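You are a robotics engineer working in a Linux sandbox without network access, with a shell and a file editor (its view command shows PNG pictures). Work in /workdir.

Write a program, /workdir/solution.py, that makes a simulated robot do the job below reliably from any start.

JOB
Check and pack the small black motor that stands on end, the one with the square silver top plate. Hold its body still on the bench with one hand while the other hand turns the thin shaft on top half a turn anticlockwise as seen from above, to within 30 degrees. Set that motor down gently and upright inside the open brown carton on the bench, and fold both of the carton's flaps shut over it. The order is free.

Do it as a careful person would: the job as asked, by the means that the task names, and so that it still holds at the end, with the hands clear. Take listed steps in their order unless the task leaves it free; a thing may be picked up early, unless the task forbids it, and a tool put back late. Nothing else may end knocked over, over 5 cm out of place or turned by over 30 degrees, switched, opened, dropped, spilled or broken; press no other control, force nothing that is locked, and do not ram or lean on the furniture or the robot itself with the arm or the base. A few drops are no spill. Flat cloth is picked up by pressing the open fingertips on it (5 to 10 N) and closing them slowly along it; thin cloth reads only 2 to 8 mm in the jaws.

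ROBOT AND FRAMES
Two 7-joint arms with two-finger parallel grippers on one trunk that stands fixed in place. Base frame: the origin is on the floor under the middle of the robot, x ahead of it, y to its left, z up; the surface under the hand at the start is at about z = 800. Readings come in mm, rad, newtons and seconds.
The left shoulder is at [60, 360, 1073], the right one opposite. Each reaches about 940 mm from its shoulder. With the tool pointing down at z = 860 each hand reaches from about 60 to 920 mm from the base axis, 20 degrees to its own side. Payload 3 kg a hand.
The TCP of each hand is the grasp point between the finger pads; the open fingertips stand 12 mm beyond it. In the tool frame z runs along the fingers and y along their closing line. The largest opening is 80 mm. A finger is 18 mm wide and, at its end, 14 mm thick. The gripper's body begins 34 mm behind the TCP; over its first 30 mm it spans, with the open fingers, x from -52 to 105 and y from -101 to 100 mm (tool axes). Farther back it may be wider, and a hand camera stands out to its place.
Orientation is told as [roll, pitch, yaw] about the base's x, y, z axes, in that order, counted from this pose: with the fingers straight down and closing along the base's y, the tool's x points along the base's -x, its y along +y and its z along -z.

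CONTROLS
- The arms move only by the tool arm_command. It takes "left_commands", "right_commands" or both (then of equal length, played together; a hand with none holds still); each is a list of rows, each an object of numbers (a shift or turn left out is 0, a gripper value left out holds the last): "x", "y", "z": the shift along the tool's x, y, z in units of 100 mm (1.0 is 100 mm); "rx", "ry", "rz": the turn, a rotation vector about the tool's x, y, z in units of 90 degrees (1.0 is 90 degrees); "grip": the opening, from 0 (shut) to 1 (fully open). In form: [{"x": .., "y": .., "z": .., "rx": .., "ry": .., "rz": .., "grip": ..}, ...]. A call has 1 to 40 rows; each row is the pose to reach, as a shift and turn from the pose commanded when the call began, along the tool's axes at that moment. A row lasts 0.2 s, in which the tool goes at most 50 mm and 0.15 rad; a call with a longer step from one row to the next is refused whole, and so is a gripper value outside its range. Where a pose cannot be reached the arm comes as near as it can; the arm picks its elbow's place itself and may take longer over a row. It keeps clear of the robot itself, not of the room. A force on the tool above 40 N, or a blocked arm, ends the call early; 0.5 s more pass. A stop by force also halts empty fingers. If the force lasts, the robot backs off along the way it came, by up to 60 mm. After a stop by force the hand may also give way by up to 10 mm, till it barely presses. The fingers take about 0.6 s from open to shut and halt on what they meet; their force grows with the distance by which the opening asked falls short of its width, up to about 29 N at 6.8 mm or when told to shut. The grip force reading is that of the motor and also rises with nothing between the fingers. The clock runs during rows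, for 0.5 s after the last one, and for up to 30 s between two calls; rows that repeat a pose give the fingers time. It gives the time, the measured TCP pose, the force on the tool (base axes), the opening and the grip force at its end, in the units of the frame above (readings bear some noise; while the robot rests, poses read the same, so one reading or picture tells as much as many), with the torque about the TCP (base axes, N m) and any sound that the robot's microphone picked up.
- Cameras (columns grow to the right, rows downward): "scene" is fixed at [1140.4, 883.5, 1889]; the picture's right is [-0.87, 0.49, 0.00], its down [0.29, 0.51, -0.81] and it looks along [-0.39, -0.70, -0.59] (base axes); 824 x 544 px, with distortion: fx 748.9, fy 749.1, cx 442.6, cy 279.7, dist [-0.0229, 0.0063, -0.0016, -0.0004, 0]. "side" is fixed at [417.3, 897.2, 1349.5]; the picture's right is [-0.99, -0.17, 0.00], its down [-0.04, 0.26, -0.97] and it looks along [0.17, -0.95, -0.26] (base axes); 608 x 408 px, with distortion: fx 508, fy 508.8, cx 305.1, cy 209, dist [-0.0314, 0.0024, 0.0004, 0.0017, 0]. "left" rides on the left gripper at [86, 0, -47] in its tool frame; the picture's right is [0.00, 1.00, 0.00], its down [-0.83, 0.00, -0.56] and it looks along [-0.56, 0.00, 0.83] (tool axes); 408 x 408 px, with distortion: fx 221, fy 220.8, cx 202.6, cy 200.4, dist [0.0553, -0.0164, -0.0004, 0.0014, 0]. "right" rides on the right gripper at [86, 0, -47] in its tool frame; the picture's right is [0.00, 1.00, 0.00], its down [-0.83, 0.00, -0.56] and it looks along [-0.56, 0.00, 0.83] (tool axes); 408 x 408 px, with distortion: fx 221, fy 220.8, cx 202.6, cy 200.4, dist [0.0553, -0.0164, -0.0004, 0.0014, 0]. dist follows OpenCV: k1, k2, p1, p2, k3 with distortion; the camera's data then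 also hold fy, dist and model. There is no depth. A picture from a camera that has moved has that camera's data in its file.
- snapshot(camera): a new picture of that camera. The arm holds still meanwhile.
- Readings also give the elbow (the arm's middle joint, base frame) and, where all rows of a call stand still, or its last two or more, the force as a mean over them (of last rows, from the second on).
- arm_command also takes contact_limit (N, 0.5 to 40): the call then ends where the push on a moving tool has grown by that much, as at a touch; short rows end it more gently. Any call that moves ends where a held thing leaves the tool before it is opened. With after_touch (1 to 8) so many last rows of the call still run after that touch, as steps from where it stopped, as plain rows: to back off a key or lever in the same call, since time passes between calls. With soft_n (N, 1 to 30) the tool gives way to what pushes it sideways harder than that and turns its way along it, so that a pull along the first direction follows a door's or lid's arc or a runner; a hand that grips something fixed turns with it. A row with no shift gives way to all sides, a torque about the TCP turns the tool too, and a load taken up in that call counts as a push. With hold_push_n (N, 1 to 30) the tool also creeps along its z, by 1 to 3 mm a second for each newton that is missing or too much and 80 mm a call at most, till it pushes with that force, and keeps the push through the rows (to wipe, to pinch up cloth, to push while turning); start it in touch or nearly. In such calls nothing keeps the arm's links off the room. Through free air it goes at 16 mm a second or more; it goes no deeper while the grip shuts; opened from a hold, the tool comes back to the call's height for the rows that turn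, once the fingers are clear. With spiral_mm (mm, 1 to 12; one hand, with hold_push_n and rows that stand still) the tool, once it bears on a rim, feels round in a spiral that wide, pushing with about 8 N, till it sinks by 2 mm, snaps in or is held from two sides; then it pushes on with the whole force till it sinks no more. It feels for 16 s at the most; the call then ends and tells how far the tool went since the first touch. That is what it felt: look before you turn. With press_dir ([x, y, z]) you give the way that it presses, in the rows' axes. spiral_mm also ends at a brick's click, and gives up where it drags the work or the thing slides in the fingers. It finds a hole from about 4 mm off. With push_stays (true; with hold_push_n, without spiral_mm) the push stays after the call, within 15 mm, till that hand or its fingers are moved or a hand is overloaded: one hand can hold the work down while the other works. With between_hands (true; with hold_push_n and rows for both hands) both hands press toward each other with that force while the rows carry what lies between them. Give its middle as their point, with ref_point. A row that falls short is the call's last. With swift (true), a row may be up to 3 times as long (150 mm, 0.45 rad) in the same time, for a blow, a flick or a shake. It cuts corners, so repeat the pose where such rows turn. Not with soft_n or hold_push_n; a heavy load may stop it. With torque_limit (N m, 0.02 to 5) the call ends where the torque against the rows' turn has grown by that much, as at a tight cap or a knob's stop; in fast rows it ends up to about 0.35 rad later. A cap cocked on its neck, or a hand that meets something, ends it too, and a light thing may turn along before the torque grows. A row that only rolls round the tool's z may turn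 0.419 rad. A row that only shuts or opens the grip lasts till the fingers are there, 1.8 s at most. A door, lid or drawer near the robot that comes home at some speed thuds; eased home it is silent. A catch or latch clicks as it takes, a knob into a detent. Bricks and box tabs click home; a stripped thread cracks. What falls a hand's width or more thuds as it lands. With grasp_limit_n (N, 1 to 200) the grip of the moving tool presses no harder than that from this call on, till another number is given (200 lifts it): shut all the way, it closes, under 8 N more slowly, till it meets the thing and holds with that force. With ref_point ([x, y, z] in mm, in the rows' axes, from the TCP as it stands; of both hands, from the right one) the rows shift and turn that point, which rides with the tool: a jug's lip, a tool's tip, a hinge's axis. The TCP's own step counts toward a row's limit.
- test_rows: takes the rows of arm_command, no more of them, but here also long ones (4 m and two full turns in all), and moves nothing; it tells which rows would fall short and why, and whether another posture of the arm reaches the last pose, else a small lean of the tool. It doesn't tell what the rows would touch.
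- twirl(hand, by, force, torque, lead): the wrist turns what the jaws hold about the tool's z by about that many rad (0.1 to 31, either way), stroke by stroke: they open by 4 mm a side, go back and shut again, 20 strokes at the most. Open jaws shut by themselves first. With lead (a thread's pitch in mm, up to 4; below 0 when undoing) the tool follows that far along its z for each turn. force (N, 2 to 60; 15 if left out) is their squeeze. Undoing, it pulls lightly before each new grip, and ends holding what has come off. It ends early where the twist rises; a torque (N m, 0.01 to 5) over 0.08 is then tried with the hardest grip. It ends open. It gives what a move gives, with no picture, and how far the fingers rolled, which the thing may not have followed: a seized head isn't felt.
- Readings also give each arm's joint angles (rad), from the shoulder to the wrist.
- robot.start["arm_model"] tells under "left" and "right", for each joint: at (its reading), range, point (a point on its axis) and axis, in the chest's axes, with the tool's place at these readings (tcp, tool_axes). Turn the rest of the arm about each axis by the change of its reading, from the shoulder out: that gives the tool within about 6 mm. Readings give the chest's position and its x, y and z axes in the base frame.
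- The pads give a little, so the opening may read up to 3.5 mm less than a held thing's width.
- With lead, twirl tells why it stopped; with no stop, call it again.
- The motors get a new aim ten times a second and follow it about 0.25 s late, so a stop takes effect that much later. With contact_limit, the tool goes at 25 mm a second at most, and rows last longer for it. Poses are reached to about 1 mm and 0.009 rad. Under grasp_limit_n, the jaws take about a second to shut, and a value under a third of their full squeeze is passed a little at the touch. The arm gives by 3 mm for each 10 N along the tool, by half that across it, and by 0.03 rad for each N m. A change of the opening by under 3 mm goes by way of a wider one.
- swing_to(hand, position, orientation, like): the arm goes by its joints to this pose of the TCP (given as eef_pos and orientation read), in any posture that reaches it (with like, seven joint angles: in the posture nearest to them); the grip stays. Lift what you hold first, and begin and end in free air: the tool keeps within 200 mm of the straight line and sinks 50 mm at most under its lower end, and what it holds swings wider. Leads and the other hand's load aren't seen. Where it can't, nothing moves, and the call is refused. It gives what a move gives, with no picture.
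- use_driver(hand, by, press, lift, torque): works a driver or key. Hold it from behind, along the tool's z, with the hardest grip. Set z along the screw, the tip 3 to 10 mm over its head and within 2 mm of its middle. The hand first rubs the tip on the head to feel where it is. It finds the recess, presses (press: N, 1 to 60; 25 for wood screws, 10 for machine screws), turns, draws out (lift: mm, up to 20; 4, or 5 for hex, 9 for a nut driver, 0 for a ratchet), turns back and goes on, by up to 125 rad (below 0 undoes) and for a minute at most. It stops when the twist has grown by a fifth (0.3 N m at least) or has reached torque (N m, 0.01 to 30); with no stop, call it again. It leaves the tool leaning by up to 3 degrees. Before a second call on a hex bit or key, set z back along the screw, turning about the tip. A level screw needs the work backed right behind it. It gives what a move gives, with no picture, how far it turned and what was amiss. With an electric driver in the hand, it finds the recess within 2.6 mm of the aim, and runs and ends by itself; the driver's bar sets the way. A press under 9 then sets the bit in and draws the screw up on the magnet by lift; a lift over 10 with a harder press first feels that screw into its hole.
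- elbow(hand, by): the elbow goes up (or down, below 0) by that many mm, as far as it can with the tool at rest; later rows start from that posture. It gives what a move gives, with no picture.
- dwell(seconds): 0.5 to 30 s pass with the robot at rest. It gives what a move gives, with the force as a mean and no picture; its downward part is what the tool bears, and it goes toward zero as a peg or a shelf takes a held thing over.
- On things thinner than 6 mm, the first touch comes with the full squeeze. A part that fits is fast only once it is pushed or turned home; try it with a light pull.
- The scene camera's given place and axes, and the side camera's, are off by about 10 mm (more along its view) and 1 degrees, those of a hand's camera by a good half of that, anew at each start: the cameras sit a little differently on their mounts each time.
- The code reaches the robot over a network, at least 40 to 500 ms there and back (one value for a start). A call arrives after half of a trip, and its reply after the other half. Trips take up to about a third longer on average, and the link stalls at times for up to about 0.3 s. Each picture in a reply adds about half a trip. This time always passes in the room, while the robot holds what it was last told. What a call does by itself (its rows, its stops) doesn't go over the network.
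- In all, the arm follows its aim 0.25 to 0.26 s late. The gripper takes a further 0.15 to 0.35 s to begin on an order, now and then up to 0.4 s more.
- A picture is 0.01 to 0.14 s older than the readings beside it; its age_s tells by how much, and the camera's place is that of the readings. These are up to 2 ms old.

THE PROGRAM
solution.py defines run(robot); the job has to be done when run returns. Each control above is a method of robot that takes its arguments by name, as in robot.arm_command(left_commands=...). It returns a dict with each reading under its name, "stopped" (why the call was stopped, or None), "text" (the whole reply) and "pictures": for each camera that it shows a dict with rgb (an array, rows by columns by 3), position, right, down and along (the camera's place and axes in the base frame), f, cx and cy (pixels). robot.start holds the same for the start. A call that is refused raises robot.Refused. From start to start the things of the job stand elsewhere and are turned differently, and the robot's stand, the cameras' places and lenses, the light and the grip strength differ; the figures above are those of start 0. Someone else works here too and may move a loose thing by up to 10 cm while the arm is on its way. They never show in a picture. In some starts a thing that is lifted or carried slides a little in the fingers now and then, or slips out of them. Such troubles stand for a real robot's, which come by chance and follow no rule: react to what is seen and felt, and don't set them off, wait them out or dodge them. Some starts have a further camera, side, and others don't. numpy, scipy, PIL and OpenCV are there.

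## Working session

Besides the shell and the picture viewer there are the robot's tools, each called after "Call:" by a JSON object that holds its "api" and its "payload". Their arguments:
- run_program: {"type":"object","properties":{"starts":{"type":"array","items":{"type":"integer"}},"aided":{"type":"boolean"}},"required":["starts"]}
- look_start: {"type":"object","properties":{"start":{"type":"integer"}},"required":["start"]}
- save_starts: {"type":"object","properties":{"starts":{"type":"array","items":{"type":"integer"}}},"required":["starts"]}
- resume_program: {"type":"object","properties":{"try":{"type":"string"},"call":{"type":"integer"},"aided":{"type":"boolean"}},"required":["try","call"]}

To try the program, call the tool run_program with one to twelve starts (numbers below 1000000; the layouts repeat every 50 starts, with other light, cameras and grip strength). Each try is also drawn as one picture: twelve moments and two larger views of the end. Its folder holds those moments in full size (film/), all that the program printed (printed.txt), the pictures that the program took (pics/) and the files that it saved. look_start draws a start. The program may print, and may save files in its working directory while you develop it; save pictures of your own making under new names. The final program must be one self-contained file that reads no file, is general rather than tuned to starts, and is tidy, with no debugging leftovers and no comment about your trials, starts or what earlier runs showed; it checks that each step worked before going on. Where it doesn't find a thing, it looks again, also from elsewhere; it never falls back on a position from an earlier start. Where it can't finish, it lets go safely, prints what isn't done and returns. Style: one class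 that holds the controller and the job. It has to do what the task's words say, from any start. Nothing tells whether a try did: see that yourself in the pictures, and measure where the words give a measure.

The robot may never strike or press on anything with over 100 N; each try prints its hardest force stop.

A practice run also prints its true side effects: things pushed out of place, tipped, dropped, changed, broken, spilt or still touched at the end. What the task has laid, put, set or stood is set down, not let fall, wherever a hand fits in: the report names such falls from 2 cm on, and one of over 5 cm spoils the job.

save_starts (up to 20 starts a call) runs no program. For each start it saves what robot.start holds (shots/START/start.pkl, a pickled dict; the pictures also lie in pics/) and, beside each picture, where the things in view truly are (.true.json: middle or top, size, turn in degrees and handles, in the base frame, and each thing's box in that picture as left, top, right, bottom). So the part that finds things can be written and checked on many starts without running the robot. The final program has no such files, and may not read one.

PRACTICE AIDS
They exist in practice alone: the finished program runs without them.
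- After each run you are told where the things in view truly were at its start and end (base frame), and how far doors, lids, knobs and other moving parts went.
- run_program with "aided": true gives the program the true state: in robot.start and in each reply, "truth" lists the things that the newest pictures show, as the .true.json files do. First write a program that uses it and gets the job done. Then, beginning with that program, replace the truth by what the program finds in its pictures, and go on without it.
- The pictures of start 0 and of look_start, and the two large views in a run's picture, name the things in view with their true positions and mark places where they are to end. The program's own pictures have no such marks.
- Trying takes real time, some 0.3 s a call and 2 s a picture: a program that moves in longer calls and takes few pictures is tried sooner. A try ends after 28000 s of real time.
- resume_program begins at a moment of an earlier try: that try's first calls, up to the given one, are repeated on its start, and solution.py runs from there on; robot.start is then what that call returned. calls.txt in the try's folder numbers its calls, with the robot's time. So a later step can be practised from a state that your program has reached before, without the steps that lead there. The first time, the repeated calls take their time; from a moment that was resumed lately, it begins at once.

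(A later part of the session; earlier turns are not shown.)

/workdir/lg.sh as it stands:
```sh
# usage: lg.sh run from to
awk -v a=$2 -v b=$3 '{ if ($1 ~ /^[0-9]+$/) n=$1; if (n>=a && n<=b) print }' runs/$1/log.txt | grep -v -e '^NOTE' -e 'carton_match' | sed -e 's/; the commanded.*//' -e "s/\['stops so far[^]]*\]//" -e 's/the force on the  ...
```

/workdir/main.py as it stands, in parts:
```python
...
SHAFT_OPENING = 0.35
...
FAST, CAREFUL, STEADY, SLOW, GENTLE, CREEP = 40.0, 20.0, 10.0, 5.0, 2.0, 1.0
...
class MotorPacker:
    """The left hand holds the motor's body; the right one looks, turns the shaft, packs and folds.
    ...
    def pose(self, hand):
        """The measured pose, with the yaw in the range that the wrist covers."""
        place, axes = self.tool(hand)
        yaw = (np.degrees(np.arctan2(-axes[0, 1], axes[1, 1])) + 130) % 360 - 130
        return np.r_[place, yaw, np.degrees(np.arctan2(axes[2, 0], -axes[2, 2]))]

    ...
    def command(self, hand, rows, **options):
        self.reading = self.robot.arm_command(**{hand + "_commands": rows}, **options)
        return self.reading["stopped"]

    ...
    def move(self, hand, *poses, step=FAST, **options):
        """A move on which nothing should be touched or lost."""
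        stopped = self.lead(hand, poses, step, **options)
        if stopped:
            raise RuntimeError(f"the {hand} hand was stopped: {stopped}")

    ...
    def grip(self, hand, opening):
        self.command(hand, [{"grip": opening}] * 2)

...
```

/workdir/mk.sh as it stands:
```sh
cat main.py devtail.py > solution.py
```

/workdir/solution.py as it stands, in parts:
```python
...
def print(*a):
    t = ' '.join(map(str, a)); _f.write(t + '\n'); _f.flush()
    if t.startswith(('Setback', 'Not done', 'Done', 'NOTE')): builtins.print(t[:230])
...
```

```bash
cd /workdir && for r in runs/01[678]_* runs/021_*; do echo "== $r $(grep -o 'shaft turns.*at the end; open carton back' $r/printed.txt $r/*.txt 2>/dev/null | head -1 | cut -c1-200)"; grep -B3 -A2 ' 15 *\(\[\|$\)' $r/log.txt | grep ' arm_c r' | sed -e 's/; the commanded.*//' -e "s/\['stops so far[^]]*\]//" -e 's/, / /g' -e 's/arm_c //' -e 's/q \[[^]]*\]//' | cut -c1-150; done 2>&1 | head -150; ls runs/021_start110
```

```text
== runs/016_start15 
70 r 162.9 [401.2 -302.2 1221.6] [0.006 -0.005 -1.571] F [-0.3 -0.6 -1.0] T [-0.01 0.0 0.02] gap 79.8   
89 r 220.4 [401.7 -302.7 947.3] [-0.004 -0.002 -0.501] F [-0.4 0.1 -0.8] T [0.0 0.01 -0.02] gap 28.3  4 
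90 r 221.6 [401.3 -301.3 948.8] [0.005 -0.002 -0.492] F [0.4 0.1 0.3] T [-0.03 0.0 -0.03] gap 28.3  4 
91 r 223.2 [401.4 -301.1 948.7] [0.004 -0.002 -0.492] F [-0.2 2.7 0.4] T [-0.12 0.0 0.0] gap 9.0   
92 r 231.3 [401.8 -301.5 948.9] [-0.004 -0.002 2.653] F [-3.4 1.8 0.5] T [-0.04 -0.01 -0.02] gap 9.0  15 
93 r 232.9 [402.9 -301.9 948.4] [-0.004 -0.002 2.648] F [-0.5 -0.3 -0.1] T [-0.02 -0.02 0.0] gap 28.4   
94 r 236.8 [400.4 -302.3 1222.8] [-0.005 0.0 2.656] F [-0.2 -0.4 0.8] T [-0.04 0.0 0.0] gap 28.4   
== runs/016_start16 
41 r 95.9 [438.0 -368.5 949.4] [0.0 -0.002 -0.864] F [0.1 0.7 0.3] T [-0.02 0.0 -0.01] gap 28.3  4 
42 r 96.9 [439.5 -368.8 947.8] [0.0 0.007 -0.864] F [0.1 0.2 0.0] T [0.0 0.02 -0.01] gap 28.3  4 
43 r 98.3 [439.0 -369.2 947.7] [0.0 0.007 -0.864] F [-1.2 -2.0 0.0] T [0.01 0.06 0.0] gap 9.8   
44 r 106.1 [439.3 -369.2 947.9] [0.002 -0.006 2.286] F [-4.2 -3.4 3.1] T [-0.04 0.14 0.0] gap 9.6  15 
45 r 108.2 [439.0 -369.3 947.9] [0.0 -0.004 2.286] F [0.1 0.1 -0.5] T [-0.02 0.0 -0.02] gap 27.6   
46 r 111.8 [440.3 -368.2 1220.2] [0.0 -0.005 2.279] F [0.3 0.5 0.0] T [0.02 0.01 -0.03] gap 27.6   
73 r 162.9 [439.4 -368.2 1221.8] [0.003 -0.002 -1.574] F [0.9 0.0 0.3] T [0.02 0.02 0.0] gap 80.2   
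== runs/016_start19 
125 r 286.1 [413.2 -221.3 947.5] [0.002 -0.005 -0.267] F [-0.1 -0.1 -0.6] T [0.0 -0.03 0.02] gap 27.4  4 
126 r 287.2 [413.7 -223.2 948.4] [0.0 0.0 -0.26] F [0.2 -0.7 0.6] T [-0.01 -0.03 -0.01] gap 27.4  4 
127 r 288.7 [413.7 -222.9 948.4] [0.0 0.0 -0.26] F [1.1 2.2 0.2] T [-0.02 -0.08 -0.03] gap 9.8   
128 r 296.6 [412.4 -223.2 948.6] [-0.002 -0.002 2.883] F [-3.2 3.7 1.0] T [0.05 -0.12 0.03] gap 9.8  15 
129 r 298.6 [412.2 -222.9 948.5] [0.0 0.002 2.883] F [-0.1 -0.6 0.3] T [-0.03 0.0 0.02] gap 27.7   
130 r 302.3 [412.6 -224.2 1220.6] [0.0 0.002 2.883] F [-0.2 -0.6 -0.3] T [0.0 -0.01 0.0] gap 27.7   
== runs/016_start33 
43 r 114.8 [445.0 -397.7 948.1] [-0.003 0.0 -0.603] F [0.0 -0.2 0.0] T [0.02 0.03 0.0] gap 28.5  4 
44 r 116.2 [446.4 -397.7 947.9] [-0.003 0.0 -0.601] F [-0.6 0.2 -0.1] T [0.02 -0.02 0.03] gap 28.5  4 
45 r 118.0 [447.0 -397.1 948.1] [-0.002 0.0 -0.601] F [1.2 1.9 0.3] T [0.0 -0.01 0.02] gap 8.9   
46 r 126.2 [447.3 -397.0 948.1] [0.002 0.0 2.545] F [-2.4 -1.7 0.9] T [-0.03 -0.05 -0.01] gap 8.9  15 
47 r 128.0 [448.0 -396.2 948.1] [0.002 0.0 2.545] F [0.3 -0.4 -0.5] T [-0.01 0.01 0.03] gap 28.0   
48 r 132.0 [445.5 -399.4 1222.9] [0.0 0.0 2.543] F [-0.1 -0.1 0.0] T [0.03 -0.01 0.01] gap 28.0   
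75 r 193.1 [445.3 -398.0 1221.1] [-0.002 -0.003 -1.576] F [0.4 0.1 -0.3] T [0.03 -0.02 -0.05] gap 79.7   
== runs/016_start38 
72 r 144.9 [346.9 -136.4 1222.4] [0.004 0.002 -1.572] F [0.0 -0.2 0.6] T [0.0 0.02 0.05] gap 80.0   
92 r 198.6 [346.1 -135.3 947.5] [-0.003 0.0 -0.158] F [-0.6 -0.3 0.0] T [-0.01 0.02 -0.03] gap 28.5  4 
93 r 199.6 [346.1 -136.4 948.1] [0.007 -0.007 -0.169] F [-0.7 -0.2 0.1] T [0.01 0.01 0.01] gap 28.5  4 
94 r 201.4 [346.3 -136.0 948.1] [0.005 -0.006 -0.168] F [0.2 2.7 0.2] T [-0.09 0.05 -0.01] gap 9.3   
95 r 209.2 [345.8 -136.8 948.5] [-0.007 0.002 2.978] F [-3.1 4.7 0.0] T [-0.09 -0.04 0.02] gap 9.2  15 
96 r 211.8 [344.4 -135.8 948.5] [-0.003 0.005 2.976] F [0.9 -0.5 -0.1] T [0.02 0.01 -0.03] gap 28.0   
97 r 215.4 [348.7 -138.3 1222.0] [-0.004 0.0 2.976] F [-0.4 0.3 -0.6] T [-0.01 -0.01 -0.01] gap 28.0   
== runs/016_start4 
74 r 195.8 [502.7 -277.2 1007.1] [0.002 0.0 -0.396] F [-0.3 0.5 0.2] T [0.03 0.03 -0.01] gap 28.3   
75 r 199.3 [504.0 -277.5 948.3] [0.002 0.0 -0.396] F [0.1 0.2 0.0] T [0.01 0.04 -0.03] gap 28.3  4 
76 r 201.3 [503.9 -276.9 948.3] [-0.003 -0.002 -0.396] F [0.8 2.6 0.1] T [0.09 0.01 0.02] gap 9.5   
77 r 209.5 [503.5 -276.7 948.5] [0.004 -0.002 2.747] F [-2.4 2.5 0.4] T [0.19 -0.01 -0.03] gap 8.9  15 
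78 r 212.2 [503.0 -276.4 948.6] [0.002 0.002 2.747] F [0.0 -1.1 0.2] T [-0.02 0.0 0.02] gap 28.1   
79 r 216.1 [504.9 -276.9 1221.6] [0.002 -0.004 2.747] F [0.1 0.3 -0.4] T [0.02 0.03 -0.03] gap 28.1   
== runs/017_start13 
59 r 114.4 [435.0 -287.3 1222.1] [-0.002 0.0 -1.569] F [-0.7 0.9 -0.2] T [0.0 -0.01 -0.01] gap 80.5   
87 r 172.2 [436.3 -287.3 946.9] [0.0 0.0 -0.374] F [0.1 0.6 0.2] T [0.01 0.01 0.01] gap 27.8  4 
88 r 173.3 [435.2 -286.9 948.2] [0.0 0.0 -0.374] F [0.4 -0.5 0.0] T [-0.02 0.01 -0.02] gap 27.8  4 
89 r 174.7 [435.0 -287.6 947.8] [0.0 0.0 -0.374] F [-1.4 -1.6 0.2] T [0.03 -0.01 -0.01] gap 8.8   
90 r 182.5 [434.6 -287.4 947.9] [0.0 0.002 2.772] F [-1.3 -0.1 -2.0] T [0.02 0.0 0.0] gap 8.8  15 
91 r 183.9 [435.4 -288.0 949.2] [0.0 0.002 2.772] F [0.4 0.1 0.0] T [0.03 0.0 -0.03] gap 27.9   
92 r 187.5 [435.2 -287.7 1222.4] [0.0 0.002 2.772] F [-0.1 -0.2 0.1] T [0.0 0.0 0.04] gap 27.9   
== runs/017_start17 
70 r 142.0 [437.0 -233.6 1222.2] [0.0 0.004 -3.14] F [-0.4 -0.4 0.5] T [-0.03 -0.05 0.0] gap 79.9   
73 r 146.9 [437.0 -233.3 1221.9] [0.002 0.002 1.571] F [-0.2 0.1 -0.6] T [0.03 0.02 0.03] gap 79.9   
141 r 291.2 [404.8 -324.6 1008.2] [0.002 0.004 -0.562] F [-0.2 -0.3 0.9] T [0.02 0.0 -0.01] gap 27.4   
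142 r 294.7 [405.3 -324.3 948.0] [0.002 0.004 -0.562] F [-0.6 0.1 -0.1] T [-0.01 -0.02 0.0] gap 27.4  4 
143 r 296.2 [405.1 -324.6 948.0] [0.0 0.004 -0.562] F [-0.6 -2.1 -0.2] T [-0.01 0.0 0.0] gap 9.2   
144 r 304.2 [406.0 -325.3 948.1] [0.0 0.002 2.578] F [-1.7 0.5 0.5] T [-0.08 -0.05 -0.02] gap 9.2  15 
145 r 305.7 [405.9 -325.3 948.1] [-0.002 0.002 2.578] F [-0.2 0.3 -0.8] T [0.01 0.0 -0.03] gap 28.0   
146 r 309.4 [406.5 -323.7 1222.2] [-0.002 0.002 2.578] F [-0.3 0.0 -0.3] T [-0.03 -0.03 -0.03] gap 28.0   
== runs/017_start2 
50 r 98.2 [381.6 -303.3 1008.5] [-0.002 0.0 -0.616] F [-0.2 -0.4 0.1] T [-0.02 -0.01 0.04] gap 28.3   
51 r 101.6 [382.4 -303.9 947.2] [-0.002 0.0 -0.616] F [-0.6 0.8 -0.1] T [0.01 0.0 -0.06] gap 28.3  4 
52 r 103.0 [382.5 -303.9 947.3] [0.003 0.005 -0.616] F [0.1 1.0 -0.7] T [-0.04 0.05 -0.01] gap 8.9   
53 r 110.8 [382.9 -304.1 947.3] [0.0 0.0 2.522] F [0.8 -0.1 -0.1] T [-0.02 -0.05 0.0] gap 8.9  15 
54 r 112.3 [382.9 -304.1 947.3] [0.0 0.0 2.522] F [0.3 1.0 -0.8] T [0.02 0.02 0.01] gap 28.1   
55 r 115.9 [382.1 -304.4 1222.7] [0.0 0.0 2.522] F [-0.5 0.1 -0.3] T [0.0 0.02 0.04] gap 28.1   
73 r 152.3 [380.9 -302.5 1222.8] [-0.003 0.002 3.136] F [0.6 0.2 -0.7] T [0.01 -0.05 -0.03] gap 79.5   
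76 r 156.9 [382.1 -303.6 1222.0] [0.005 0.002 1.572] F [-0.6 0.5 0.2] T [0.01 0.02 -0.01] gap 79.5   
== runs/017_start23 
73 r 138.6 [483.9 -183.1 1221.3] [0.002 0.003 -3.137] F [0.2 -0.6 0.3] T [-0.03 -0.01 0.0] gap 79.9   
76 r 143.4 [484.5 -183.5 1223.3] [0.002 -0.005 1.576] F [-0.6 -0.3 -0.1] T [-0.01 -0.01 0.01] gap 79.9   
111 r 213.0 [482.2 -182.4 949.1] [0.0 0.0 -0.154] F [0.5 0.4 0.0] T [-0.03 0.0 -0.01] gap 27.5  4 
112 r 214.1 [483.7 -182.5 947.5] [0.0 0.0 -0.154] F [0.4 -0.1 -0.6] T [0.04 -0.01 0.01] gap 27.5  4 
113 r 215.3 [483.7 -182.8 947.6] [0.0 0.0 -0.154] F [-0.2 -1.1 0.2] T [0.0 0.01 -0.04] gap 9.9   
114 r 223.1 [483.6 -183.0 947.8] [-0.002 -0.007 2.99] F [-2.8 2.8 -0.2] T [0.07 -0.11 -0.03] gap 9.9  15 
115 r 225.4 [482.7 -182.9 947.6] [0.0 -0.002 2.993] F [0.3 -0.9 -0.1] T [0.01 0.01 -0.01] gap 27.8   
116 r 229.1 [485.6 -184.3 1221.0] [-0.002 -0.007 2.993] F [-0.5 0.1 -0.5] T [0.01 -0.01 0.0] gap 27.8   
== runs/017_start24 
71 r 131.9 [359.9 -168.9 1222.9] [-0.002 0.002 3.14] F [-0.4 0.2 0.0] T [0.0 0.0 -0.03] gap 80.2   
74 r 136.4 [362.6 -169.5 1221.8] [0.0 0.0 1.571] F [-0.6 0.5 -0.5] T [0.0 -0.02 0.01] gap 80.2   
107 r 198.6 [361.1 -169.0 1008.3] [0.003 -0.004 -0.166] F [0.4 -1.0 -0.7] T [-0.04 -0.03 -0.04] gap 27.8   
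108 r 201.9 [360.8 -169.9 948.2] [-0.005 -0.004 -0.157] F [0.5 -0.1 -0.5] T [0.02 0.01 0.01] gap 27.8  4 
109 r 203.3 [360.8 -170.1 948.2] [-0.004 -0.004 -0.157] F [-0.2 -1.6 0.1] T [0.03 0.04 -0.01] gap 9.8   
110 r 211.1 [359.9 -170.1 948.2] [-0.002 0.001 2.983] F [0.6 1.7 0.4] T [-0.09 0.04 0.03] gap 9.7  15 
111 r 212.4 [359.9 -170.0 948.2] [0.0 0.001 2.983] F [-0.4 0.2 -0.9] T [0.04 0.0 0.04] gap 27.3   
112 r 216.0 [362.0 -170.1 1221.9] [0.0 0.003 2.983] F [0.3 0.6 -0.2] T [-0.01 0.0 -0.01] gap 27.3   
== runs/017_start30 
50 r 104.8 [391.8 -316.5 1007.8] [-0.002 0.0 -0.836] F [-0.2 0.3 0.4] T [0.01 -0.01 0.0] gap 28.1   
51 r 108.1 [391.1 -317.2 947.8] [0.0 0.0 -0.844] F [0.5 0.6 -0.1] T [-0.06 0.0 -0.01] gap 28.1  4 
52 r 109.6 [391.1 -317.2 947.9] [0.0 0.0 -0.844] F [0.0 0.0 0.5] T [-0.07 -0.03 -0.01] gap 9.5   
53 r 117.5 [390.6 -317.4 948.0] [-0.003 -0.004 2.302] F [0.0 4.7 -0.4] T [0.09 0.01 -0.02] gap 9.5  15 
54 r 119.8 [390.1 -316.7 948.0] [0.0 0.0 2.305] F [0.1 -0.1 -0.2] T [-0.01 -0.03 0.01] gap 27.6   
55 r 123.5 [388.8 -318.0 1221.5] [0.0 0.0 2.298] F [-0.3 0.5 -0.6] T [0.0 0.0 0.0] gap 27.6   
73 r 159.3 [361.3 -171.5 1259.9] [-0.002 0.003 0.347] F [0.7 0.2 -0.4] T [0.02 -0.01 0.01] gap 80.1   
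== runs/018_start54 
52 r 107.9 [488.8 -221.8 948.8] [-0.002 0.0 -0.246] F [0.8 -0.4 0.0] T [0.01 -0.03 0.0] gap 28.3  4 
53 r 109.0 [487.8 -221.8 948.9] [0.005 0.008 -0.235] F [-0.2 0.3 -0.2] T [-0.01 0.01 0.0] gap 28.3  4 
54 r 110.5 [487.8 -221.9 948.8] [0.004 0.008 -0.237] F [-0.5 -0.5 0.8] T [-0.07 0.02 0.03] gap 9.9   
55 r 118.6 [486.4 -220.9 948.9] [0.0 -0.007 2.909] F [-3.4 -1.3 1.8] T [-0.01 0.03 -0.01] gap 9.2  15 
56 r 120.1 [487.5 -220.1 948.8] [0.0 -0.007 2.909] F [0.5 0.2 0.7] T [0.0 -0.03 0.02] gap 28.3   
57 r 123.8 [483.2 -223.9 1222.0] [0.0 -0.007 2.909] F [-0.3 0.2 0.3] T [0.01 0.03 0.01] gap 28.3   
75 r 162.7 [487.1 -222.5 1220.2] [0.0 0.0 -3.14] F [0.1 -0.2 -0.6] T [-0.02 -0.01 0.01] gap 80.1   
78 r 167.8 [487.4 -222.5 1222.7] [0.0 0.0 1.567] F [0.0 -0.3 0.3] T [0.03 -0.01 -0.02] gap 80.1   
== runs/018_start66 
50 r 118.0 [437.7 -372.2 947.9] [-0.002 0.002 -0.845] F [-0.5 -0.5 0.7] T [0.02 0.01 0.0] gap 27.9  4 
51 r 119.3 [437.7 -370.4 948.1] [-0.002 0.001 -0.853] F [-0.7 0.2 -0.5] T [0.03 0.0 -0.01] gap 27.9  4 
52 r 121.0 [438.4 -370.0 948.1] [-0.002 0.001 -0.853] F [0.6 0.7 -0.6] T [0.01 -0.02 -0.04] gap 10.0   
53 r 129.1 [438.7 -370.3 948.1] [-0.002 0.0 2.292] F [1.1 -2.9 0.1] T [-0.08 -0.04 0.0] gap 9.9  15 
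54 r 130.8 [438.1 -369.3 948.2] [-0.001 0.002 2.29] F [0.6 0.9 0.2] T [0.01 -0.04 -0.02] gap 27.6   
55 r 134.7 [438.6 -370.5 1223.5] [-0.001 0.002 2.29] F [-0.2 -0.4 0.5] T [-0.03 0.02 -0.01] gap 27.6   
73 r 177.7 [438.4 -373.0 1223.5] [0.0 -0.003 -3.138] F [0.2 0.7 0.0] T [0.03 -0.01 -0.01] gap 79.7   
76 r 183.4 [437.9 -371.2 1223.0] [-0.004 -0.002 1.569] F [-0.5 0.4 0.1] T [0.03 0.0 0.01] gap 79.7   
== runs/018_start69 
72 r 140.6 [440.7 -235.7 1221.9] [-0.002 0.0 -3.14] F [-0.1 -0.2 -0.6] T [0.03 -0.03 -0.02] gap 79.9   
75 r 145.3 [442.6 -234.9 1222.5] [0.0 -0.002 1.575] F [-0.2 0.2 -0.3] T [0.0 0.02 0.01] gap 79.9   
202 r 398.3 [425.4 -225.4 946.3] [-0.002 0.0 -0.259] F [0.0 -0.7 0.7] T [0.01 0.0 -0.01] gap 28.4  4 
203 r 399.3 [426.7 -223.2 948.0] [0.007 0.002 -0.258] F [0.1 0.2 -0.8] T [0.01 0.0 -0.01] gap 28.4  4 
204 r 400.8 [426.7 -223.4 948.2] [0.005 0.002 -0.258] F [0.1 0.0 0.4] T [-0.06 0.03 0.02] gap 9.7   
205 r 408.6 [426.0 -223.0 948.3] [0.0 -0.005 2.89] F [-3.9 -0.6 4.5] T [0.04 0.03 0.03] gap 9.1  15 
206 r 410.9 [425.1 -223.1 948.2] [0.0 -0.004 2.89] F [0.6 0.9 -0.8] T [-0.01 0.03 0.01] gap 28.1   
207 r 414.5 [428.5 -225.0 1219.8] [0.0 -0.004 2.89] F [0.6 -1.0 0.2] T [0.0 0.0 -0.02] gap 28.1   
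== runs/018_start75 
69 r 138.6 [440.2 -211.1 1220.9] [-0.002 0.003 -3.136] F [-0.2 1.0 1.1] T [0.0 -0.01 0.0] gap 80.2   
72 r 143.5 [441.8 -209.2 1221.9] [0.003 0.003 1.565] F [-0.4 0.1 -0.5] T [0.02 0.01 -0.02] gap 80.2   
162 r 324.3 [437.3 -236.7 1008.1] [0.007 0.0 -0.29] F [-0.2 -0.1 0.1] T [0.03 0.05 0.0] gap 28.3   
163 r 327.8 [438.6 -238.1 947.9] [-0.002 -0.003 -0.298] F [0.0 -1.1 0.6] T [-0.03 0.04 -0.01] gap 28.3  4 
164 r 329.5 [438.4 -238.2 947.9] [-0.002 -0.003 -0.298] F [-0.7 -0.4 -1.0] T [0.0 -0.02 0.0] gap 9.4   
165 r 337.4 [437.1 -237.7 948.5] [0.0 0.0 2.848] F [-4.6 3.2 3.6] T [0.02 -0.02 0.03] gap 9.0  15 
166 r 340.2 [435.9 -237.5 948.0] [0.0 0.005 2.848] F [-0.3 0.1 0.0] T [0.01 0.02 0.0] gap 27.9   
167 r 343.9 [440.7 -239.1 1221.5] [0.0 0.0 2.84] F [-0.6 -0.2 1.0] T [0.01 0.01 -0.02] gap 27.9   
== runs/018_start79 
49 r 103.3 [358.1 -280.5 1007.9] [0.003 0.0 -0.62] F [-1.4 0.1 -0.2] T [0.01 -0.02 0.01] gap 28.0   
50 r 106.6 [358.9 -280.7 948.3] [0.003 0.0 -0.62] F [-0.4 0.2 -0.9] T [0.02 -0.01 -0.01] gap 28.0  4 
51 r 108.1 [358.6 -281.6 948.4] [0.0 0.0 -0.619] F [-1.8 -3.4 0.8] T [-0.08 0.04 0.01] gap 9.0   
52 r 116.1 [359.6 -282.0 948.2] [0.003 -0.005 2.52] F [-1.9 -2.4 0.8] T [-0.06 -0.02 0.01] gap 9.0  15 
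53 r 118.4 [359.4 -282.2 948.2] [0.0 -0.005 2.518] F [0.2 -0.3 -0.2] T [0.0 -0.01 0.01] gap 28.1   
54 r 122.2 [358.2 -280.6 1224.8] [-0.002 -0.003 2.527] F [-0.3 0.4 0.4] T [0.01 -0.03 -0.01] gap 28.1   
72 r 161.4 [357.6 -281.5 1220.7] [0.0 0.002 3.14] F [-0.4 0.7 -0.9] T [-0.05 0.02 0.02] gap 80.1   
75 r 166.4 [360.0 -280.4 1222.8] [0.004 0.002 1.569] F [-0.2 0.1 0.8] T [0.02 -0.03 0.0] gap 80.1   
== runs/018_start89 
51 r 105.0 [334.6 -179.3 948.7] [0.003 0.005 -0.225] F [0.4 -0.4 -0.2] T [0.02 0.0 0.0] gap 27.7  4 
52 r 106.0 [335.1 -176.9 947.5] [-0.001 -0.002 -0.227] F [-0.6 0.4 -0.2] T [-0.02 -0.02 -0.02] gap 27.7  4 
53 r 107.5 [334.7 -178.0 947.3] [-0.003 0.0 -0.227] F [-1.0 -4.1 0.9] T [-0.04 0.02 0.01] gap 9.1   
54 r 115.3 [335.1 -177.7 947.3] [0.005 0.001 2.918] F [2.2 -3.8 0.1] T [-0.01 0.0 0.01] gap 9.1  15 
55 r 117.6 [335.4 -178.6 947.1] [0.002 0.0 2.918] F [-0.2 0.2 0.0] T [0.0 0.01 0.01] gap 28.0   
56 r 121.3 [334.6 -174.7 1223.7] [-0.002 0.002 2.918] F [0.4 -0.5 -0.5] T [0.01 0.02 -0.01] gap 28.0   
calls.txt
film
film.png
log.txt
pics
pics.pkl
printed.txt
solution.py
```

View /workdir/runs/021_start105/film.png

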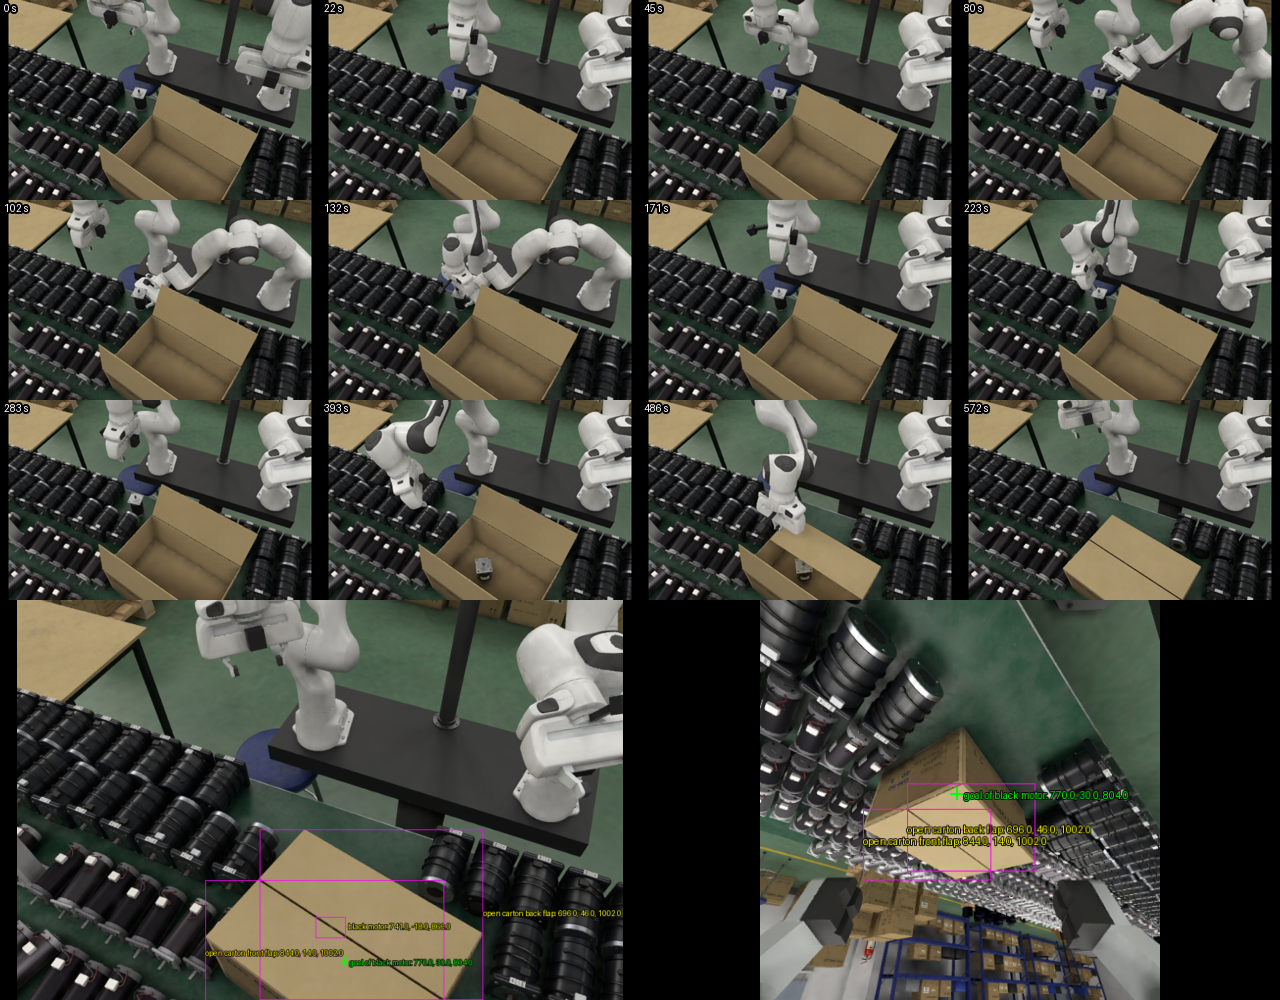

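```bash
cd /workdir && for r in runs/021_*; do echo "== $r"; grep -B4 -A2 '\] 15 ' $r/log.txt | sed -e 's/; the commanded.*//' -e "s/\['stops so far[^]]*\]//" -e 's/, / /g' -e 's/arm_c //' -e 's/q \[[^]]*\]//' | cut -c1-150; grep -e calibrate $r/log.txt | head -3; done 2>&1 | head -150; cat runs/021_start110/printed.txt; head -5 runs/021_start110/calls.txt
```

```text
== runs/021_start101
105 r 203.5 [440.9 -266.1 1008.3] [0.0 0.001 -0.333] F [-0.6 0.3 -0.6] T [-0.04 0.02 0.0] gap 27.5   
106 r 207.0 [440.4 -267.7 947.5] [0.0 0.002 -0.325] F [0.1 0.1 0.4] T [0.02 -0.03 -0.02] gap 27.5  4 
107 r 208.0 [440.5 -266.0 947.7] [-0.002 0.002 -0.325] F [-0.3 1.5 0.2] T [-0.02 0.0 0.0] gap 27.5  4 
108 r 209.5 [440.7 -266.0 947.8] [-0.002 -0.004 -0.331] F [0.7 1.1 0.1] T [-0.01 -0.02 0.01] gap 9.4   
109 r 217.3 [441.6 -265.7 948.0] [0.0 0.002 2.817] F [2.5 -2.0 0.8] T [0.0 0.01 -0.06] gap 8.8  15 
110 r 218.8 [440.8 -265.5 948.9] [0.0 0.002 2.808] F [0.1 0.0 -0.4] T [-0.02 -0.02 -0.02] gap 28.2   
111 r 222.4 [442.8 -266.2 1221.9] [0.0 0.005 2.817] F [-0.2 -0.2 0.4] T [0.01 -0.01 -0.01] gap 28.2   
    calibrate (6, [3.06, 0.25, -4.16, -0.61, 0.37, 0.22], [444.2, -239.5, 40.2], [0.15, 0.08, 0.1, 0.19, 0.09, 0.1])
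    calibrate (6, [3.11, -0.76, -3.65, -0.73, 0.4, 0.06], [440.7, -266.5, 38.7], [0.08, 0.08, 0.14, 0.12, 0.13, 0.14])
    calibrate (6, [2.69, -0.19, -3.66, -0.65, 0.41, 0.24], [440.9, -265.4, 38.2], [0.1, 0.07, 0.12, 0.13, 0.13, 0.15])
== runs/021_start103
48 r 97.6 [350.7 -246.2 1221.9] [0.0 -0.003 -0.623] F [0.5 0.8 0.7] T [-0.02 0.01 0.0] gap 27.4   
49 r 100.7 [349.9 -245.8 1008.4] [0.0 0.004 -0.63] F [0.2 0.2 0.8] T [0.03 0.03 -0.01] gap 27.4   
50 r 104.1 [350.2 -246.6 947.9] [0.0 0.004 -0.63] F [0.4 0.1 -0.3] T [-0.02 0.0 -0.04] gap 27.4  4 
51 r 105.6 [350.5 -246.3 947.9] [0.0 0.004 -0.63] F [1.9 1.9 0.0] T [-0.07 0.03 -0.01] gap 9.3   
52 r 113.4 [350.5 -246.3 947.9] [0.002 0.002 2.513] F [1.5 1.8 0.1] T [0.04 0.04 -0.01] gap 9.2  15 
53 r 114.8 [350.5 -246.3 947.9] [0.002 0.002 2.512] F [0.4 -0.3 -0.8] T [0.0 0.03 0.0] gap 27.4   
54 r 118.5 [349.7 -248.1 1221.9] [0.0 0.002 2.512] F [-0.2 0.3 0.4] T [0.01 0.0 0.02] gap 27.4   
    calibrate (6, [-1.99, -1.69, -0.18, -0.31, -0.5, -0.06], [350.4, -246.4, 63.5], [0.09, 0.14, 0.07, 0.08, 0.1, 0.11])
    calibrate (6, [-1.42, -1.9, -0.19, -0.34, -0.59, -0.09], [349.9, -246.3, 63.7], [0.09, 0.27, 0.18, 0.19, 0.11, 0.15])
    calibrate (7, [-1.32, -2.88, 0.46, -0.45, -0.58, -0.09], [355.7, -185.4, 62.0], [0.18, 0.12, 0.12, 0.11, 0.15, 0.14, 0.09])
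== runs/021_start105
50 r 117.4 [430.7 -290.7 1007.9] [-0.003 0.003 -0.382] F [0.2 -0.4 0.4] T [0.0 -0.01 0.0] gap 27.8   
51 r 121.0 [434.2 -291.1 947.5] [-0.003 0.003 -0.382] F [0.3 -1.0 0.3] T [0.0 -0.02 -0.03] gap 27.8  4 
52 r 122.4 [433.3 -290.5 948.5] [0.003 -0.003 -0.373] F [0.9 -0.3 0.7] T [0.01 0.0 0.03] gap 27.8  4 
53 r 124.2 [433.2 -290.6 948.5] [0.002 -0.003 -0.373] F [-0.8 0.0 0.9] T [0.0 0.03 -0.01] gap 9.3   
54 r 132.3 [433.8 -291.0 948.6] [-0.003 0.002 2.768] F [3.4 -0.1 1.3] T [0.01 0.11 -0.01] gap 9.2  15 
55 r 134.2 [432.2 -290.6 947.6] [-0.003 0.002 2.77] F [-0.2 -0.2 -0.9] T [-0.02 0.01 0.02] gap 28.2   
56 r 138.2 [434.3 -291.7 1223.1] [-0.002 0.002 2.77] F [-0.3 0.6 -0.2] T [0.01 0.0 0.01] gap 28.2   
    calibrate (6, [1.19, 1.12, 7.36, 0.01, -0.66, -0.08], [433.2, -290.6, 6.5], [0.13, 0.11, 0.16, 0.09, 0.15, 0.16])
    calibrate (6, [0.84, 1.13, 7.32, 0.04, -0.59, -0.12], [433.0, -290.2, 6.6], [0.12, 0.12, 0.06, 0.08, 0.12, 0.05])
    calibrate (6, [2.28, 0.85, 7.36, -0.02, -0.78, -0.25], [474.3, -288.2, 7.9], [0.11, 0.14, 0.16, 0.12, 0.23, 0.16])
== runs/021_start107
49 r 114.9 [465.7 -311.0 1222.0] [-0.003 -0.005 -0.728] F [0.4 0.1 0.5] T [0.01 0.01 0.03] gap 27.6   
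50 r 118.2 [466.0 -309.6 1008.0] [0.004 0.005 -0.738] F [0.1 -0.2 0.0] T [0.03 -0.01 -0.02] gap 27.6   
51 r 122.0 [465.1 -310.9 948.4] [0.004 0.0 -0.728] F [-0.5 -0.2 -0.1] T [0.01 -0.01 0.01] gap 27.6  4 
52 r 123.9 [465.6 -310.4 948.6] [0.0 -0.002 -0.728] F [2.3 2.4 -0.4] T [-0.01 -0.04 -0.01] gap 9.0   
53 r 132.0 [464.8 -310.1 948.5] [-0.002 0.0 2.416] F [0.3 3.3 0.0] T [-0.05 -0.02 0.0] gap 9.1  15 
54 r 133.6 [465.7 -311.3 948.5] [0.0 -0.001 2.412] F [0.8 -0.2 -0.4] T [0.03 0.0 -0.01] gap 27.9   
55 r 137.5 [465.5 -307.8 1219.8] [0.0 -0.001 2.412] F [0.3 0.1 -1.3] T [-0.01 0.02 -0.01] gap 27.9   
    calibrate (6, [3.05, -1.14, -12.7, 0.52, 0.04, -0.29], [465.9, -310.9, 72.1], [0.07, 0.09, 0.19, 0.12, 0.2, 0.22])
    calibrate (6, [2.93, -1.07, -12.03, 0.58, 0.05, -0.25], [466.4, -309.5, 72.3], [0.12, 0.04, 0.07, 0.1, 0.17, 0.16])
    calibrate (6, [2.83, -0.67, -12.85, 0.58, 0.04, -0.21], [530.7, -294.0, 67.5], [0.08, 0.13, 0.08, 0.1, 0.1, 0.09])
== runs/021_start108
104 r 222.4 [453.1 -247.2 1221.8] [-0.003 -0.002 -0.307] F [0.0 -0.3 0.7] T [0.0 -0.02 0.02] gap 27.5   
105 r 225.6 [453.8 -246.0 1008.4] [0.002 0.004 -0.298] F [-0.1 -1.2 0.4] T [0.0 0.01 0.0] gap 27.5   
106 r 229.2 [452.7 -247.7 947.9] [-0.004 -0.004 -0.307] F [0.3 -0.6 -0.1] T [-0.04 -0.01 0.01] gap 27.5  4 
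107 r 230.8 [452.6 -247.7 948.0] [-0.002 -0.002 -0.307] F [0.0 -0.5 0.7] T [0.04 0.0 0.01] gap 9.3   
108 r 238.9 [452.4 -247.5 948.0] [0.0 0.0 2.838] F [-2.4 -2.4 0.7] T [-0.07 -0.02 0.01] gap 9.1  15 
109 r 240.5 [453.4 -246.5 947.9] [0.0 -0.002 2.84] F [0.2 0.0 0.2] T [-0.04 -0.01 0.01] gap 28.2   
110 r 244.3 [451.1 -248.9 1221.1] [-0.002 0.002 2.838] F [-0.3 -0.3 0.3] T [0.0 -0.02 -0.03] gap 28.2   
    calibrate (7, [1.15, -4.17, -2.32, -0.24, -0.22, -0.27], [456.6, -219.4, 86.7], [0.18, 0.15, 0.16, 0.08, 0.13, 0.09, 0.2])
    calibrate (6, [0.73, -3.12, -2.4, -0.09, -0.16, -0.21], [453.4, -247.1, 86.0], [0.08, 0.09, 0.11, 0.08, 0.09, 0.12])
    calibrate (6, [-0.44, -4.53, -2.43, -0.28, -0.02, -0.06], [452.9, -246.9, 85.3], [0.11, 0.16, 0.15, 0.14, 0.12, 0.11])
== runs/021_start110
49 r 102.0 [414.1 -248.6 1222.2] [-0.004 -0.002 -0.326] F [-0.9 -0.3 -1.4] T [-0.04 0.01 -0.01] gap 27.7   
50 r 105.2 [413.9 -247.2 1007.5] [0.002 0.005 -0.326] F [0.0 -0.1 -0.5] T [0.01 0.01 -0.03] gap 27.7   
51 r 108.5 [413.3 -249.1 948.4] [0.002 -0.002 -0.321] F [-0.3 -0.6 0.3] T [0.03 0.01 0.02] gap 27.7  4 
52 r 110.1 [413.5 -248.6 948.4] [0.002 -0.002 -0.321] F [0.7 1.3 -0.1] T [-0.09 -0.04 0.0] gap 9.7   
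53 r 118.0 [413.4 -248.6 948.3] [-0.002 0.005 2.826] F [-3.0 2.7 -0.8] T [0.06 0.06 0.01] gap 8.9  15 
54 r 119.5 [414.0 -249.7 948.3] [-0.002 0.005 2.824] F [0.5 -0.1 0.6] T [0.0 -0.02 -0.02] gap 28.3   
55 r 123.4 [414.5 -248.7 1222.2] [-0.002 0.005 2.824] F [-0.3 0.4 -0.3] T [0.01 0.02 0.0] gap 28.3   
    calibrate (6, [0.3, 1.17, 4.32, 0.0, -0.25, 0.69], [414.0, -248.5, 79.0], [0.08, 0.1, 0.14, 0.22, 0.14, 0.15])
    calibrate (6, [0.12, 1.85, 3.92, 0.11, -0.25, 0.72], [413.9, -247.8, 79.4], [0.06, 0.08, 0.12, 0.17, 0.13, 0.2])
Done: the shaft is turned, the motor stands in the carton and the flaps are shut.
1 2.1 s arm_command
2 5.2 s swing_to
3 6.4 s arm_command
4 11.2 s swing_to
5 12.6 s dwell
```

```bash
cd /workdir && cat > tw.py <<'E'


def run(robot):
    j = MotorPacker.__new__(MotorPacker); j.robot = robot; j.reading = robot.start
    def angle():
        rep = robot.snapshot(camera="left")
        for t in rep['truth']:
            if 'shaft' in t['name']: return t
    a = angle(); print(a)
    key = [k for k in a if k not in ('name',) and isinstance(a[k], (int, float))]
    print(key)
    home = j.pose("right"); home[:2] = 413.2, -248.8
    def val():
        a = angle(); return a and [a[k] for k in key]
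    def turn(by, n, **o):
        turns = np.linspace(0, by, n + 1)[1:].tolist()
        return j.command("right", [{"rz": -t / 90} for t in turns], **o)
    for name, n, o in (("slow", 36, dict(contact_limit=15)), ("fast", 12, {}), ("soft", 36, dict(soft_n=1))):
        for off in ((1.5, 0), (0, 1.5)):
            out = []
            for by in (180, -180):
                p = home.copy(); p[:2] += off; p[3] = j.pose("right")[3]
                for _ in range(3):
                    j.move("right", p, step=SLOW)
                    if np.linalg.norm(j.pose("right")[:3] - p[:3]) < 0.6: break
                v0 = val(); j.grip("right", 0.0); y0 = j.pose("right")
                s = turn(by, n, **o); y1 = j.pose("right"); f = j.reading["right_contact_force"]
                j.grip("right", SHAFT_OPENING)
                print(name, off, by, v0, val(), y0.round(1), y1.round(1), f, s)
E
cat main.py tw.py > solution.py
```

```text
(no output)
```

Call:
{"api": "resume_program", "payload": {"try": "021_start110", "call": 51, "aided": true}}

```text
start 110: the program ran to its end; ended at 261 s after 84 calls; force stops 0; side effects: motor is still touched; picture: runs/022_start110/film.png
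truly, at the start (base frame, mm): black motor middle [413.0, -249.0, 862.0], turned 79.0 degrees; black motor shaft middle [413.0, -249.0, 940.0], turned to -0.0 degrees (shut 0.0, open 360.0); open carton top [770.0, 30.0, 804.0], turned 78.0 degrees; open carton back flap middle [587.0, 69.0, 1066.0], turned to 120.1 degrees (shut 0.0, open 190.0); open carton front flap middle [905.0, 1.0, 1075.0], turned to 80.0 degrees (shut 0.0, open 190.0)
truly, at the end (base frame, mm): black motor middle [413.0, -248.0, 862.0], turned 82.0 degrees; black motor shaft middle [413.0, -248.0, 940.0], turned to 12.9 degrees (shut 0.0, open 360.0); open carton top [770.0, 30.0, 804.0], turned 78.0 degrees; open carton back flap middle [587.0, 69.0, 1066.0], turned to 120.1 degrees (shut 0.0, open 190.0); open carton front flap middle [905.0, 1.0, 1075.0], turned to 80.0 degrees (shut 0.0, open 190.0); brake motor middle [623.0, -288.0, 849.0], turned -1.0 degrees; brake motor middle [441.0, -470.0, 849.0], turned -180.0 degrees; brake motor middle [630.0, -396.0, 849.0], turned -3.0 degrees; brake motor middle [442.0, -574.0, 849.0], turned -179.0 degrees; brake motor middle [625.0, -504.0, 849.0], turned 1.0 degrees; brake motor middle [441.0, 154.0, 849.0], turned 180.0 degrees; slim motor middle [832.0, -251.0, 833.0], turned -6.0 degrees; brake motor middle [622.0, -612.0, 849.0], turned 0.0 degrees; slim motor middle [840.0, -326.0, 833.0], turned -4.0 degrees; brake motor middle [439.0, -678.0, 849.0], turned -178.0 degrees; slim motor middle [840.0, -400.0, 833.0], turned 3.0 degrees
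truly, parts that move: black motor shaft turns from 0 (shut) to 360 (open) degrees: -0 at the start, -0 to 194.3 on the way, 12.9 at the end; open carton back flap turns from 0 (shut) to 190 (open) degrees: 120.1 at the start, 120.1 to 120.1 on the way, 120.1 at the end; open carton front flap turns from 0 (shut) to 190 (open) degrees: 80 at the start, 80 to 80 on the way, 80 at the end
{'name': 'black motor shaft', 'centre': [413.0, -249.0, 940.0], 'moves': 'turns', 'axis': [0.0, 0.0, 1.0], 'pivot': [413.0, -249.0, 800.0], 'now': -0.0, 'shut_open': [0.0, 360.0]}
['now']
slow (1.5, 0) 180 [-0.0] [194.3] [ 4.145e+02 -2.491e+02  9.484e+02 -1.840e+01 -1.000e-01] [ 414.6 -248.4  948.7  161.6    0. ] [-5.5, 0.7, 0.9] None
slow (1.5, 0) -180 [194.3] [14.2] [ 4.137e+02 -2.489e+02  9.480e+02  1.616e+02 -3.000e-01] [ 4.130e+02 -2.485e+02  9.486e+02 -1.840e+01  1.000e-01] [-2.6, 2.7, -0.3] None
slow (0, 1.5) 180 [14.2] [194.1] [ 4.131e+02 -2.478e+02  9.486e+02 -1.840e+01 -3.000e-01] [ 413.7 -247.7  948.5  161.8    0. ] [-1.0, -3.3, -0.6] None
slow (0, 1.5) -180 [194.1] [13.7] [ 412.5 -247.6  948.6  161.7   -0. ] [ 4.138e+02 -2.479e+02  9.482e+02 -1.860e+01 -1.000e-01] [0.7, -1.6, 0.6] None
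fast (1.5, 0) 180 [13.7] [193.8] [ 4.145e+02 -2.485e+02  9.485e+02 -1.850e+01 -1.000e-01] [ 413.2 -248.   948.7  162.    -0. ] [-4.1, 0.7, 2.3] None
fast (1.5, 0) -180 [193.8] [13.4] [ 4.153e+02 -2.485e+02  9.476e+02  1.621e+02 -2.000e-01] [ 4.136e+02 -2.479e+02  9.478e+02 -1.810e+01  3.000e-01] [-3.9, 1.0, 1.5] None
fast (0, 1.5) 180 [13.4] [193.8] [ 4.121e+02 -2.474e+02  9.479e+02 -1.810e+01 -6.000e-01] [ 4.128e+02 -2.476e+02  9.482e+02  1.625e+02  4.000e-01] [3.6, -3.0, 2.2] None
fast (0, 1.5) -180 [193.8] [13.0] [ 4.131e+02 -2.478e+02  9.477e+02  1.626e+02 -3.000e-01] [ 4.134e+02 -2.481e+02  9.480e+02 -1.800e+01  1.000e-01] [0.7, -3.4, 0.4] None
soft (1.5, 0) 180 [13.0] [193.2] [ 4.145e+02 -2.486e+02  9.478e+02 -1.750e+01  1.000e-01] [ 4.127e+02 -2.475e+02  9.480e+02  1.625e+02 -9.000e-01] [-2.1, -0.4, 0.3] None
soft (1.5, 0) -180 [193.2] [12.9] [ 4.142e+02 -2.484e+02  9.481e+02  1.626e+02 -1.000e-01] [ 411.9 -248.   948.3  -17.7    0. ] [-0.2, 1.2, -0.6] None
soft (0, 1.5) 180 [12.9] [193.1] [ 4.129e+02 -2.478e+02  9.484e+02 -1.770e+01  3.000e-01] [ 413.4 -248.3  948.4  162.5    0. ] [0.6, -0.1, 0.5] None
soft (0, 1.5) -180 [193.1] [12.9] [ 4.129e+02 -2.477e+02  9.482e+02  1.625e+02 -1.000e-01] [ 4.134e+02 -2.481e+02  9.482e+02 -1.770e+01 -1.000e-01] [1.1, -2.4, -0.3] None
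```

```bash
cd /workdir && cat > tw.py <<'E'


def run(robot):
    j = MotorPacker.__new__(MotorPacker); j.robot = robot; j.reading = robot.start
    home = j.pose("right"); home[:2] = 413.2, -248.8
    def val():
        rep = robot.snapshot(camera="left")
        return [t['now'] for t in rep['truth'] if 'shaft' in t['name']][0]
    def turn(by, n, **o):
        turns = np.linspace(0, by, n + 1)[1:].tolist()
        return j.command("right", [{"rz": -t / 90} for t in turns], **o)
    v = val()
    for rel in range(-30, 151, 10):
        p = home.copy(); p[3] = -32.7 + v + rel
        if p[3] > 140: p[3] -= 180
        j.move("right", p, step=SLOW); j.move("right", p, step=SLOW)
        y0 = j.pose("right")[3]
        j.grip("right", 0.0); g0 = j.reading["right_finger_gap"]
        turn(20, 8, contact_limit=15); turn(-20, 8, contact_limit=15); g1 = j.reading["right_finger_gap"]
        j.grip("right", SHAFT_OPENING)
        w = val()
        print(rel, round(y0, 1), 'gap', g0, g1, 'shaft', v, w, 'moved', round(w - v, 1))
        v = w
E
cat main.py tw.py > solution.py
```

```text
(no output)
```

Call:
{"api": "resume_program", "payload": {"try": "021_start110", "call": 51, "aided": true}}

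```text
start 110: the program ran to its end; ended at 320 s after 134 calls; force stops 0; side effects: motor is still touched; picture: runs/023_start110/film.png
truly, at the start (base frame, mm): black motor middle [413.0, -249.0, 862.0], turned 79.0 degrees; black motor shaft middle [413.0, -249.0, 940.0], turned to -0.0 degrees (shut 0.0, open 360.0); open carton top [770.0, 30.0, 804.0], turned 78.0 degrees; open carton back flap middle [587.0, 69.0, 1066.0], turned to 120.1 degrees (shut 0.0, open 190.0); open carton front flap middle [905.0, 1.0, 1075.0], turned to 80.0 degrees (shut 0.0, open 190.0)
truly, at the end (base frame, mm): black motor middle [413.0, -248.0, 863.0], turned 81.0 degrees; black motor shaft middle [413.0, -248.0, 940.0], turned to 3.1 degrees (shut 0.0, open 360.0); open carton top [770.0, 30.0, 804.0], turned 78.0 degrees; open carton back flap middle [587.0, 69.0, 1066.0], turned to 120.1 degrees (shut 0.0, open 190.0); open carton front flap middle [905.0, 1.0, 1075.0], turned to 80.0 degrees (shut 0.0, open 190.0); brake motor middle [623.0, -288.0, 849.0], turned -1.0 degrees; brake motor middle [441.0, -470.0, 849.0], turned -180.0 degrees; brake motor middle [630.0, -396.0, 849.0], turned -3.0 degrees; brake motor middle [442.0, -574.0, 849.0], turned -179.0 degrees; brake motor middle [625.0, -504.0, 849.0], turned 1.0 degrees; brake motor middle [441.0, 154.0, 849.0], turned 180.0 degrees; slim motor middle [832.0, -251.0, 833.0], turned -6.0 degrees; brake motor middle [622.0, -612.0, 849.0], turned 0.0 degrees; brake motor middle [439.0, -678.0, 849.0], turned -178.0 degrees
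truly, parts that move: black motor shaft turns from 0 (shut) to 360 (open) degrees: -0 at the start, -9.2 to 22.7 on the way, 3.1 at the end; open carton back flap turns from 0 (shut) to 190 (open) degrees: 120.1 at the start, 120.1 to 120.1 on the way, 120.1 at the end; open carton front flap turns from 0 (shut) to 190 (open) degrees: 80 at the start, 80 to 80 on the way, 80 at the end
-30 -62.5 gap 9.6 9.6 shaft -0.0 0.8 moved 0.8
-20 -52.1 gap 9.9 9.9 shaft 0.8 0.7 moved -0.1
-10 -41.7 gap 8.9 8.9 shaft 0.7 -9.0 moved -9.7
0 -41.8 gap 8.8 8.8 shaft -9.0 -8.8 moved 0.2
10 -31.6 gap 9.6 9.2 shaft -8.8 1.1 moved 9.9
20 -11.5 gap 9.8 9.8 shaft 1.1 0.9 moved -0.2
30 -1.6 gap 9.4 9.3 shaft 0.9 -0.8 moved -1.7
40 6.4 gap 9.1 9.1 shaft -0.8 -4.9 moved -4.1
50 12.5 gap 9.2 9.2 shaft -4.9 -0.4 moved 4.5
60 27.2 gap 9.5 9.4 shaft -0.4 2.5 moved 2.9
70 39.6 gap 9.6 9.6 shaft 2.5 2.2 moved -0.3
80 49.2 gap 9.3 9.1 shaft 2.2 -7.4 moved -9.6
90 50.0 gap 9.3 9.3 shaft -7.4 -7.5 moved -0.1
100 60.0 gap 8.9 8.9 shaft -7.5 2.5 moved 10.0
110 79.9 gap 9.7 9.7 shaft 2.5 2.6 moved 0.1
120 89.8 gap 9.8 9.8 shaft 2.6 1.5 moved -1.1
130 99.0 gap 9.0 9.0 shaft 1.5 -4.1 moved -5.6
140 103.1 gap 9.2 9.2 shaft -4.1 -0.7 moved 3.4
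150 116.7 gap 9.4 9.4 shaft -0.7 3.1 moved 3.8
```

```bash
cd /workdir && sh mk.sh && tail -5 solution.py
```

```text
def run(robot):
    global _f
    _f = open('log.txt', 'w'); log = _Log(robot)
    try: _Dev(log).run()
    finally: pickle.dump(log.pics, open('pics.pkl', 'wb'))
```

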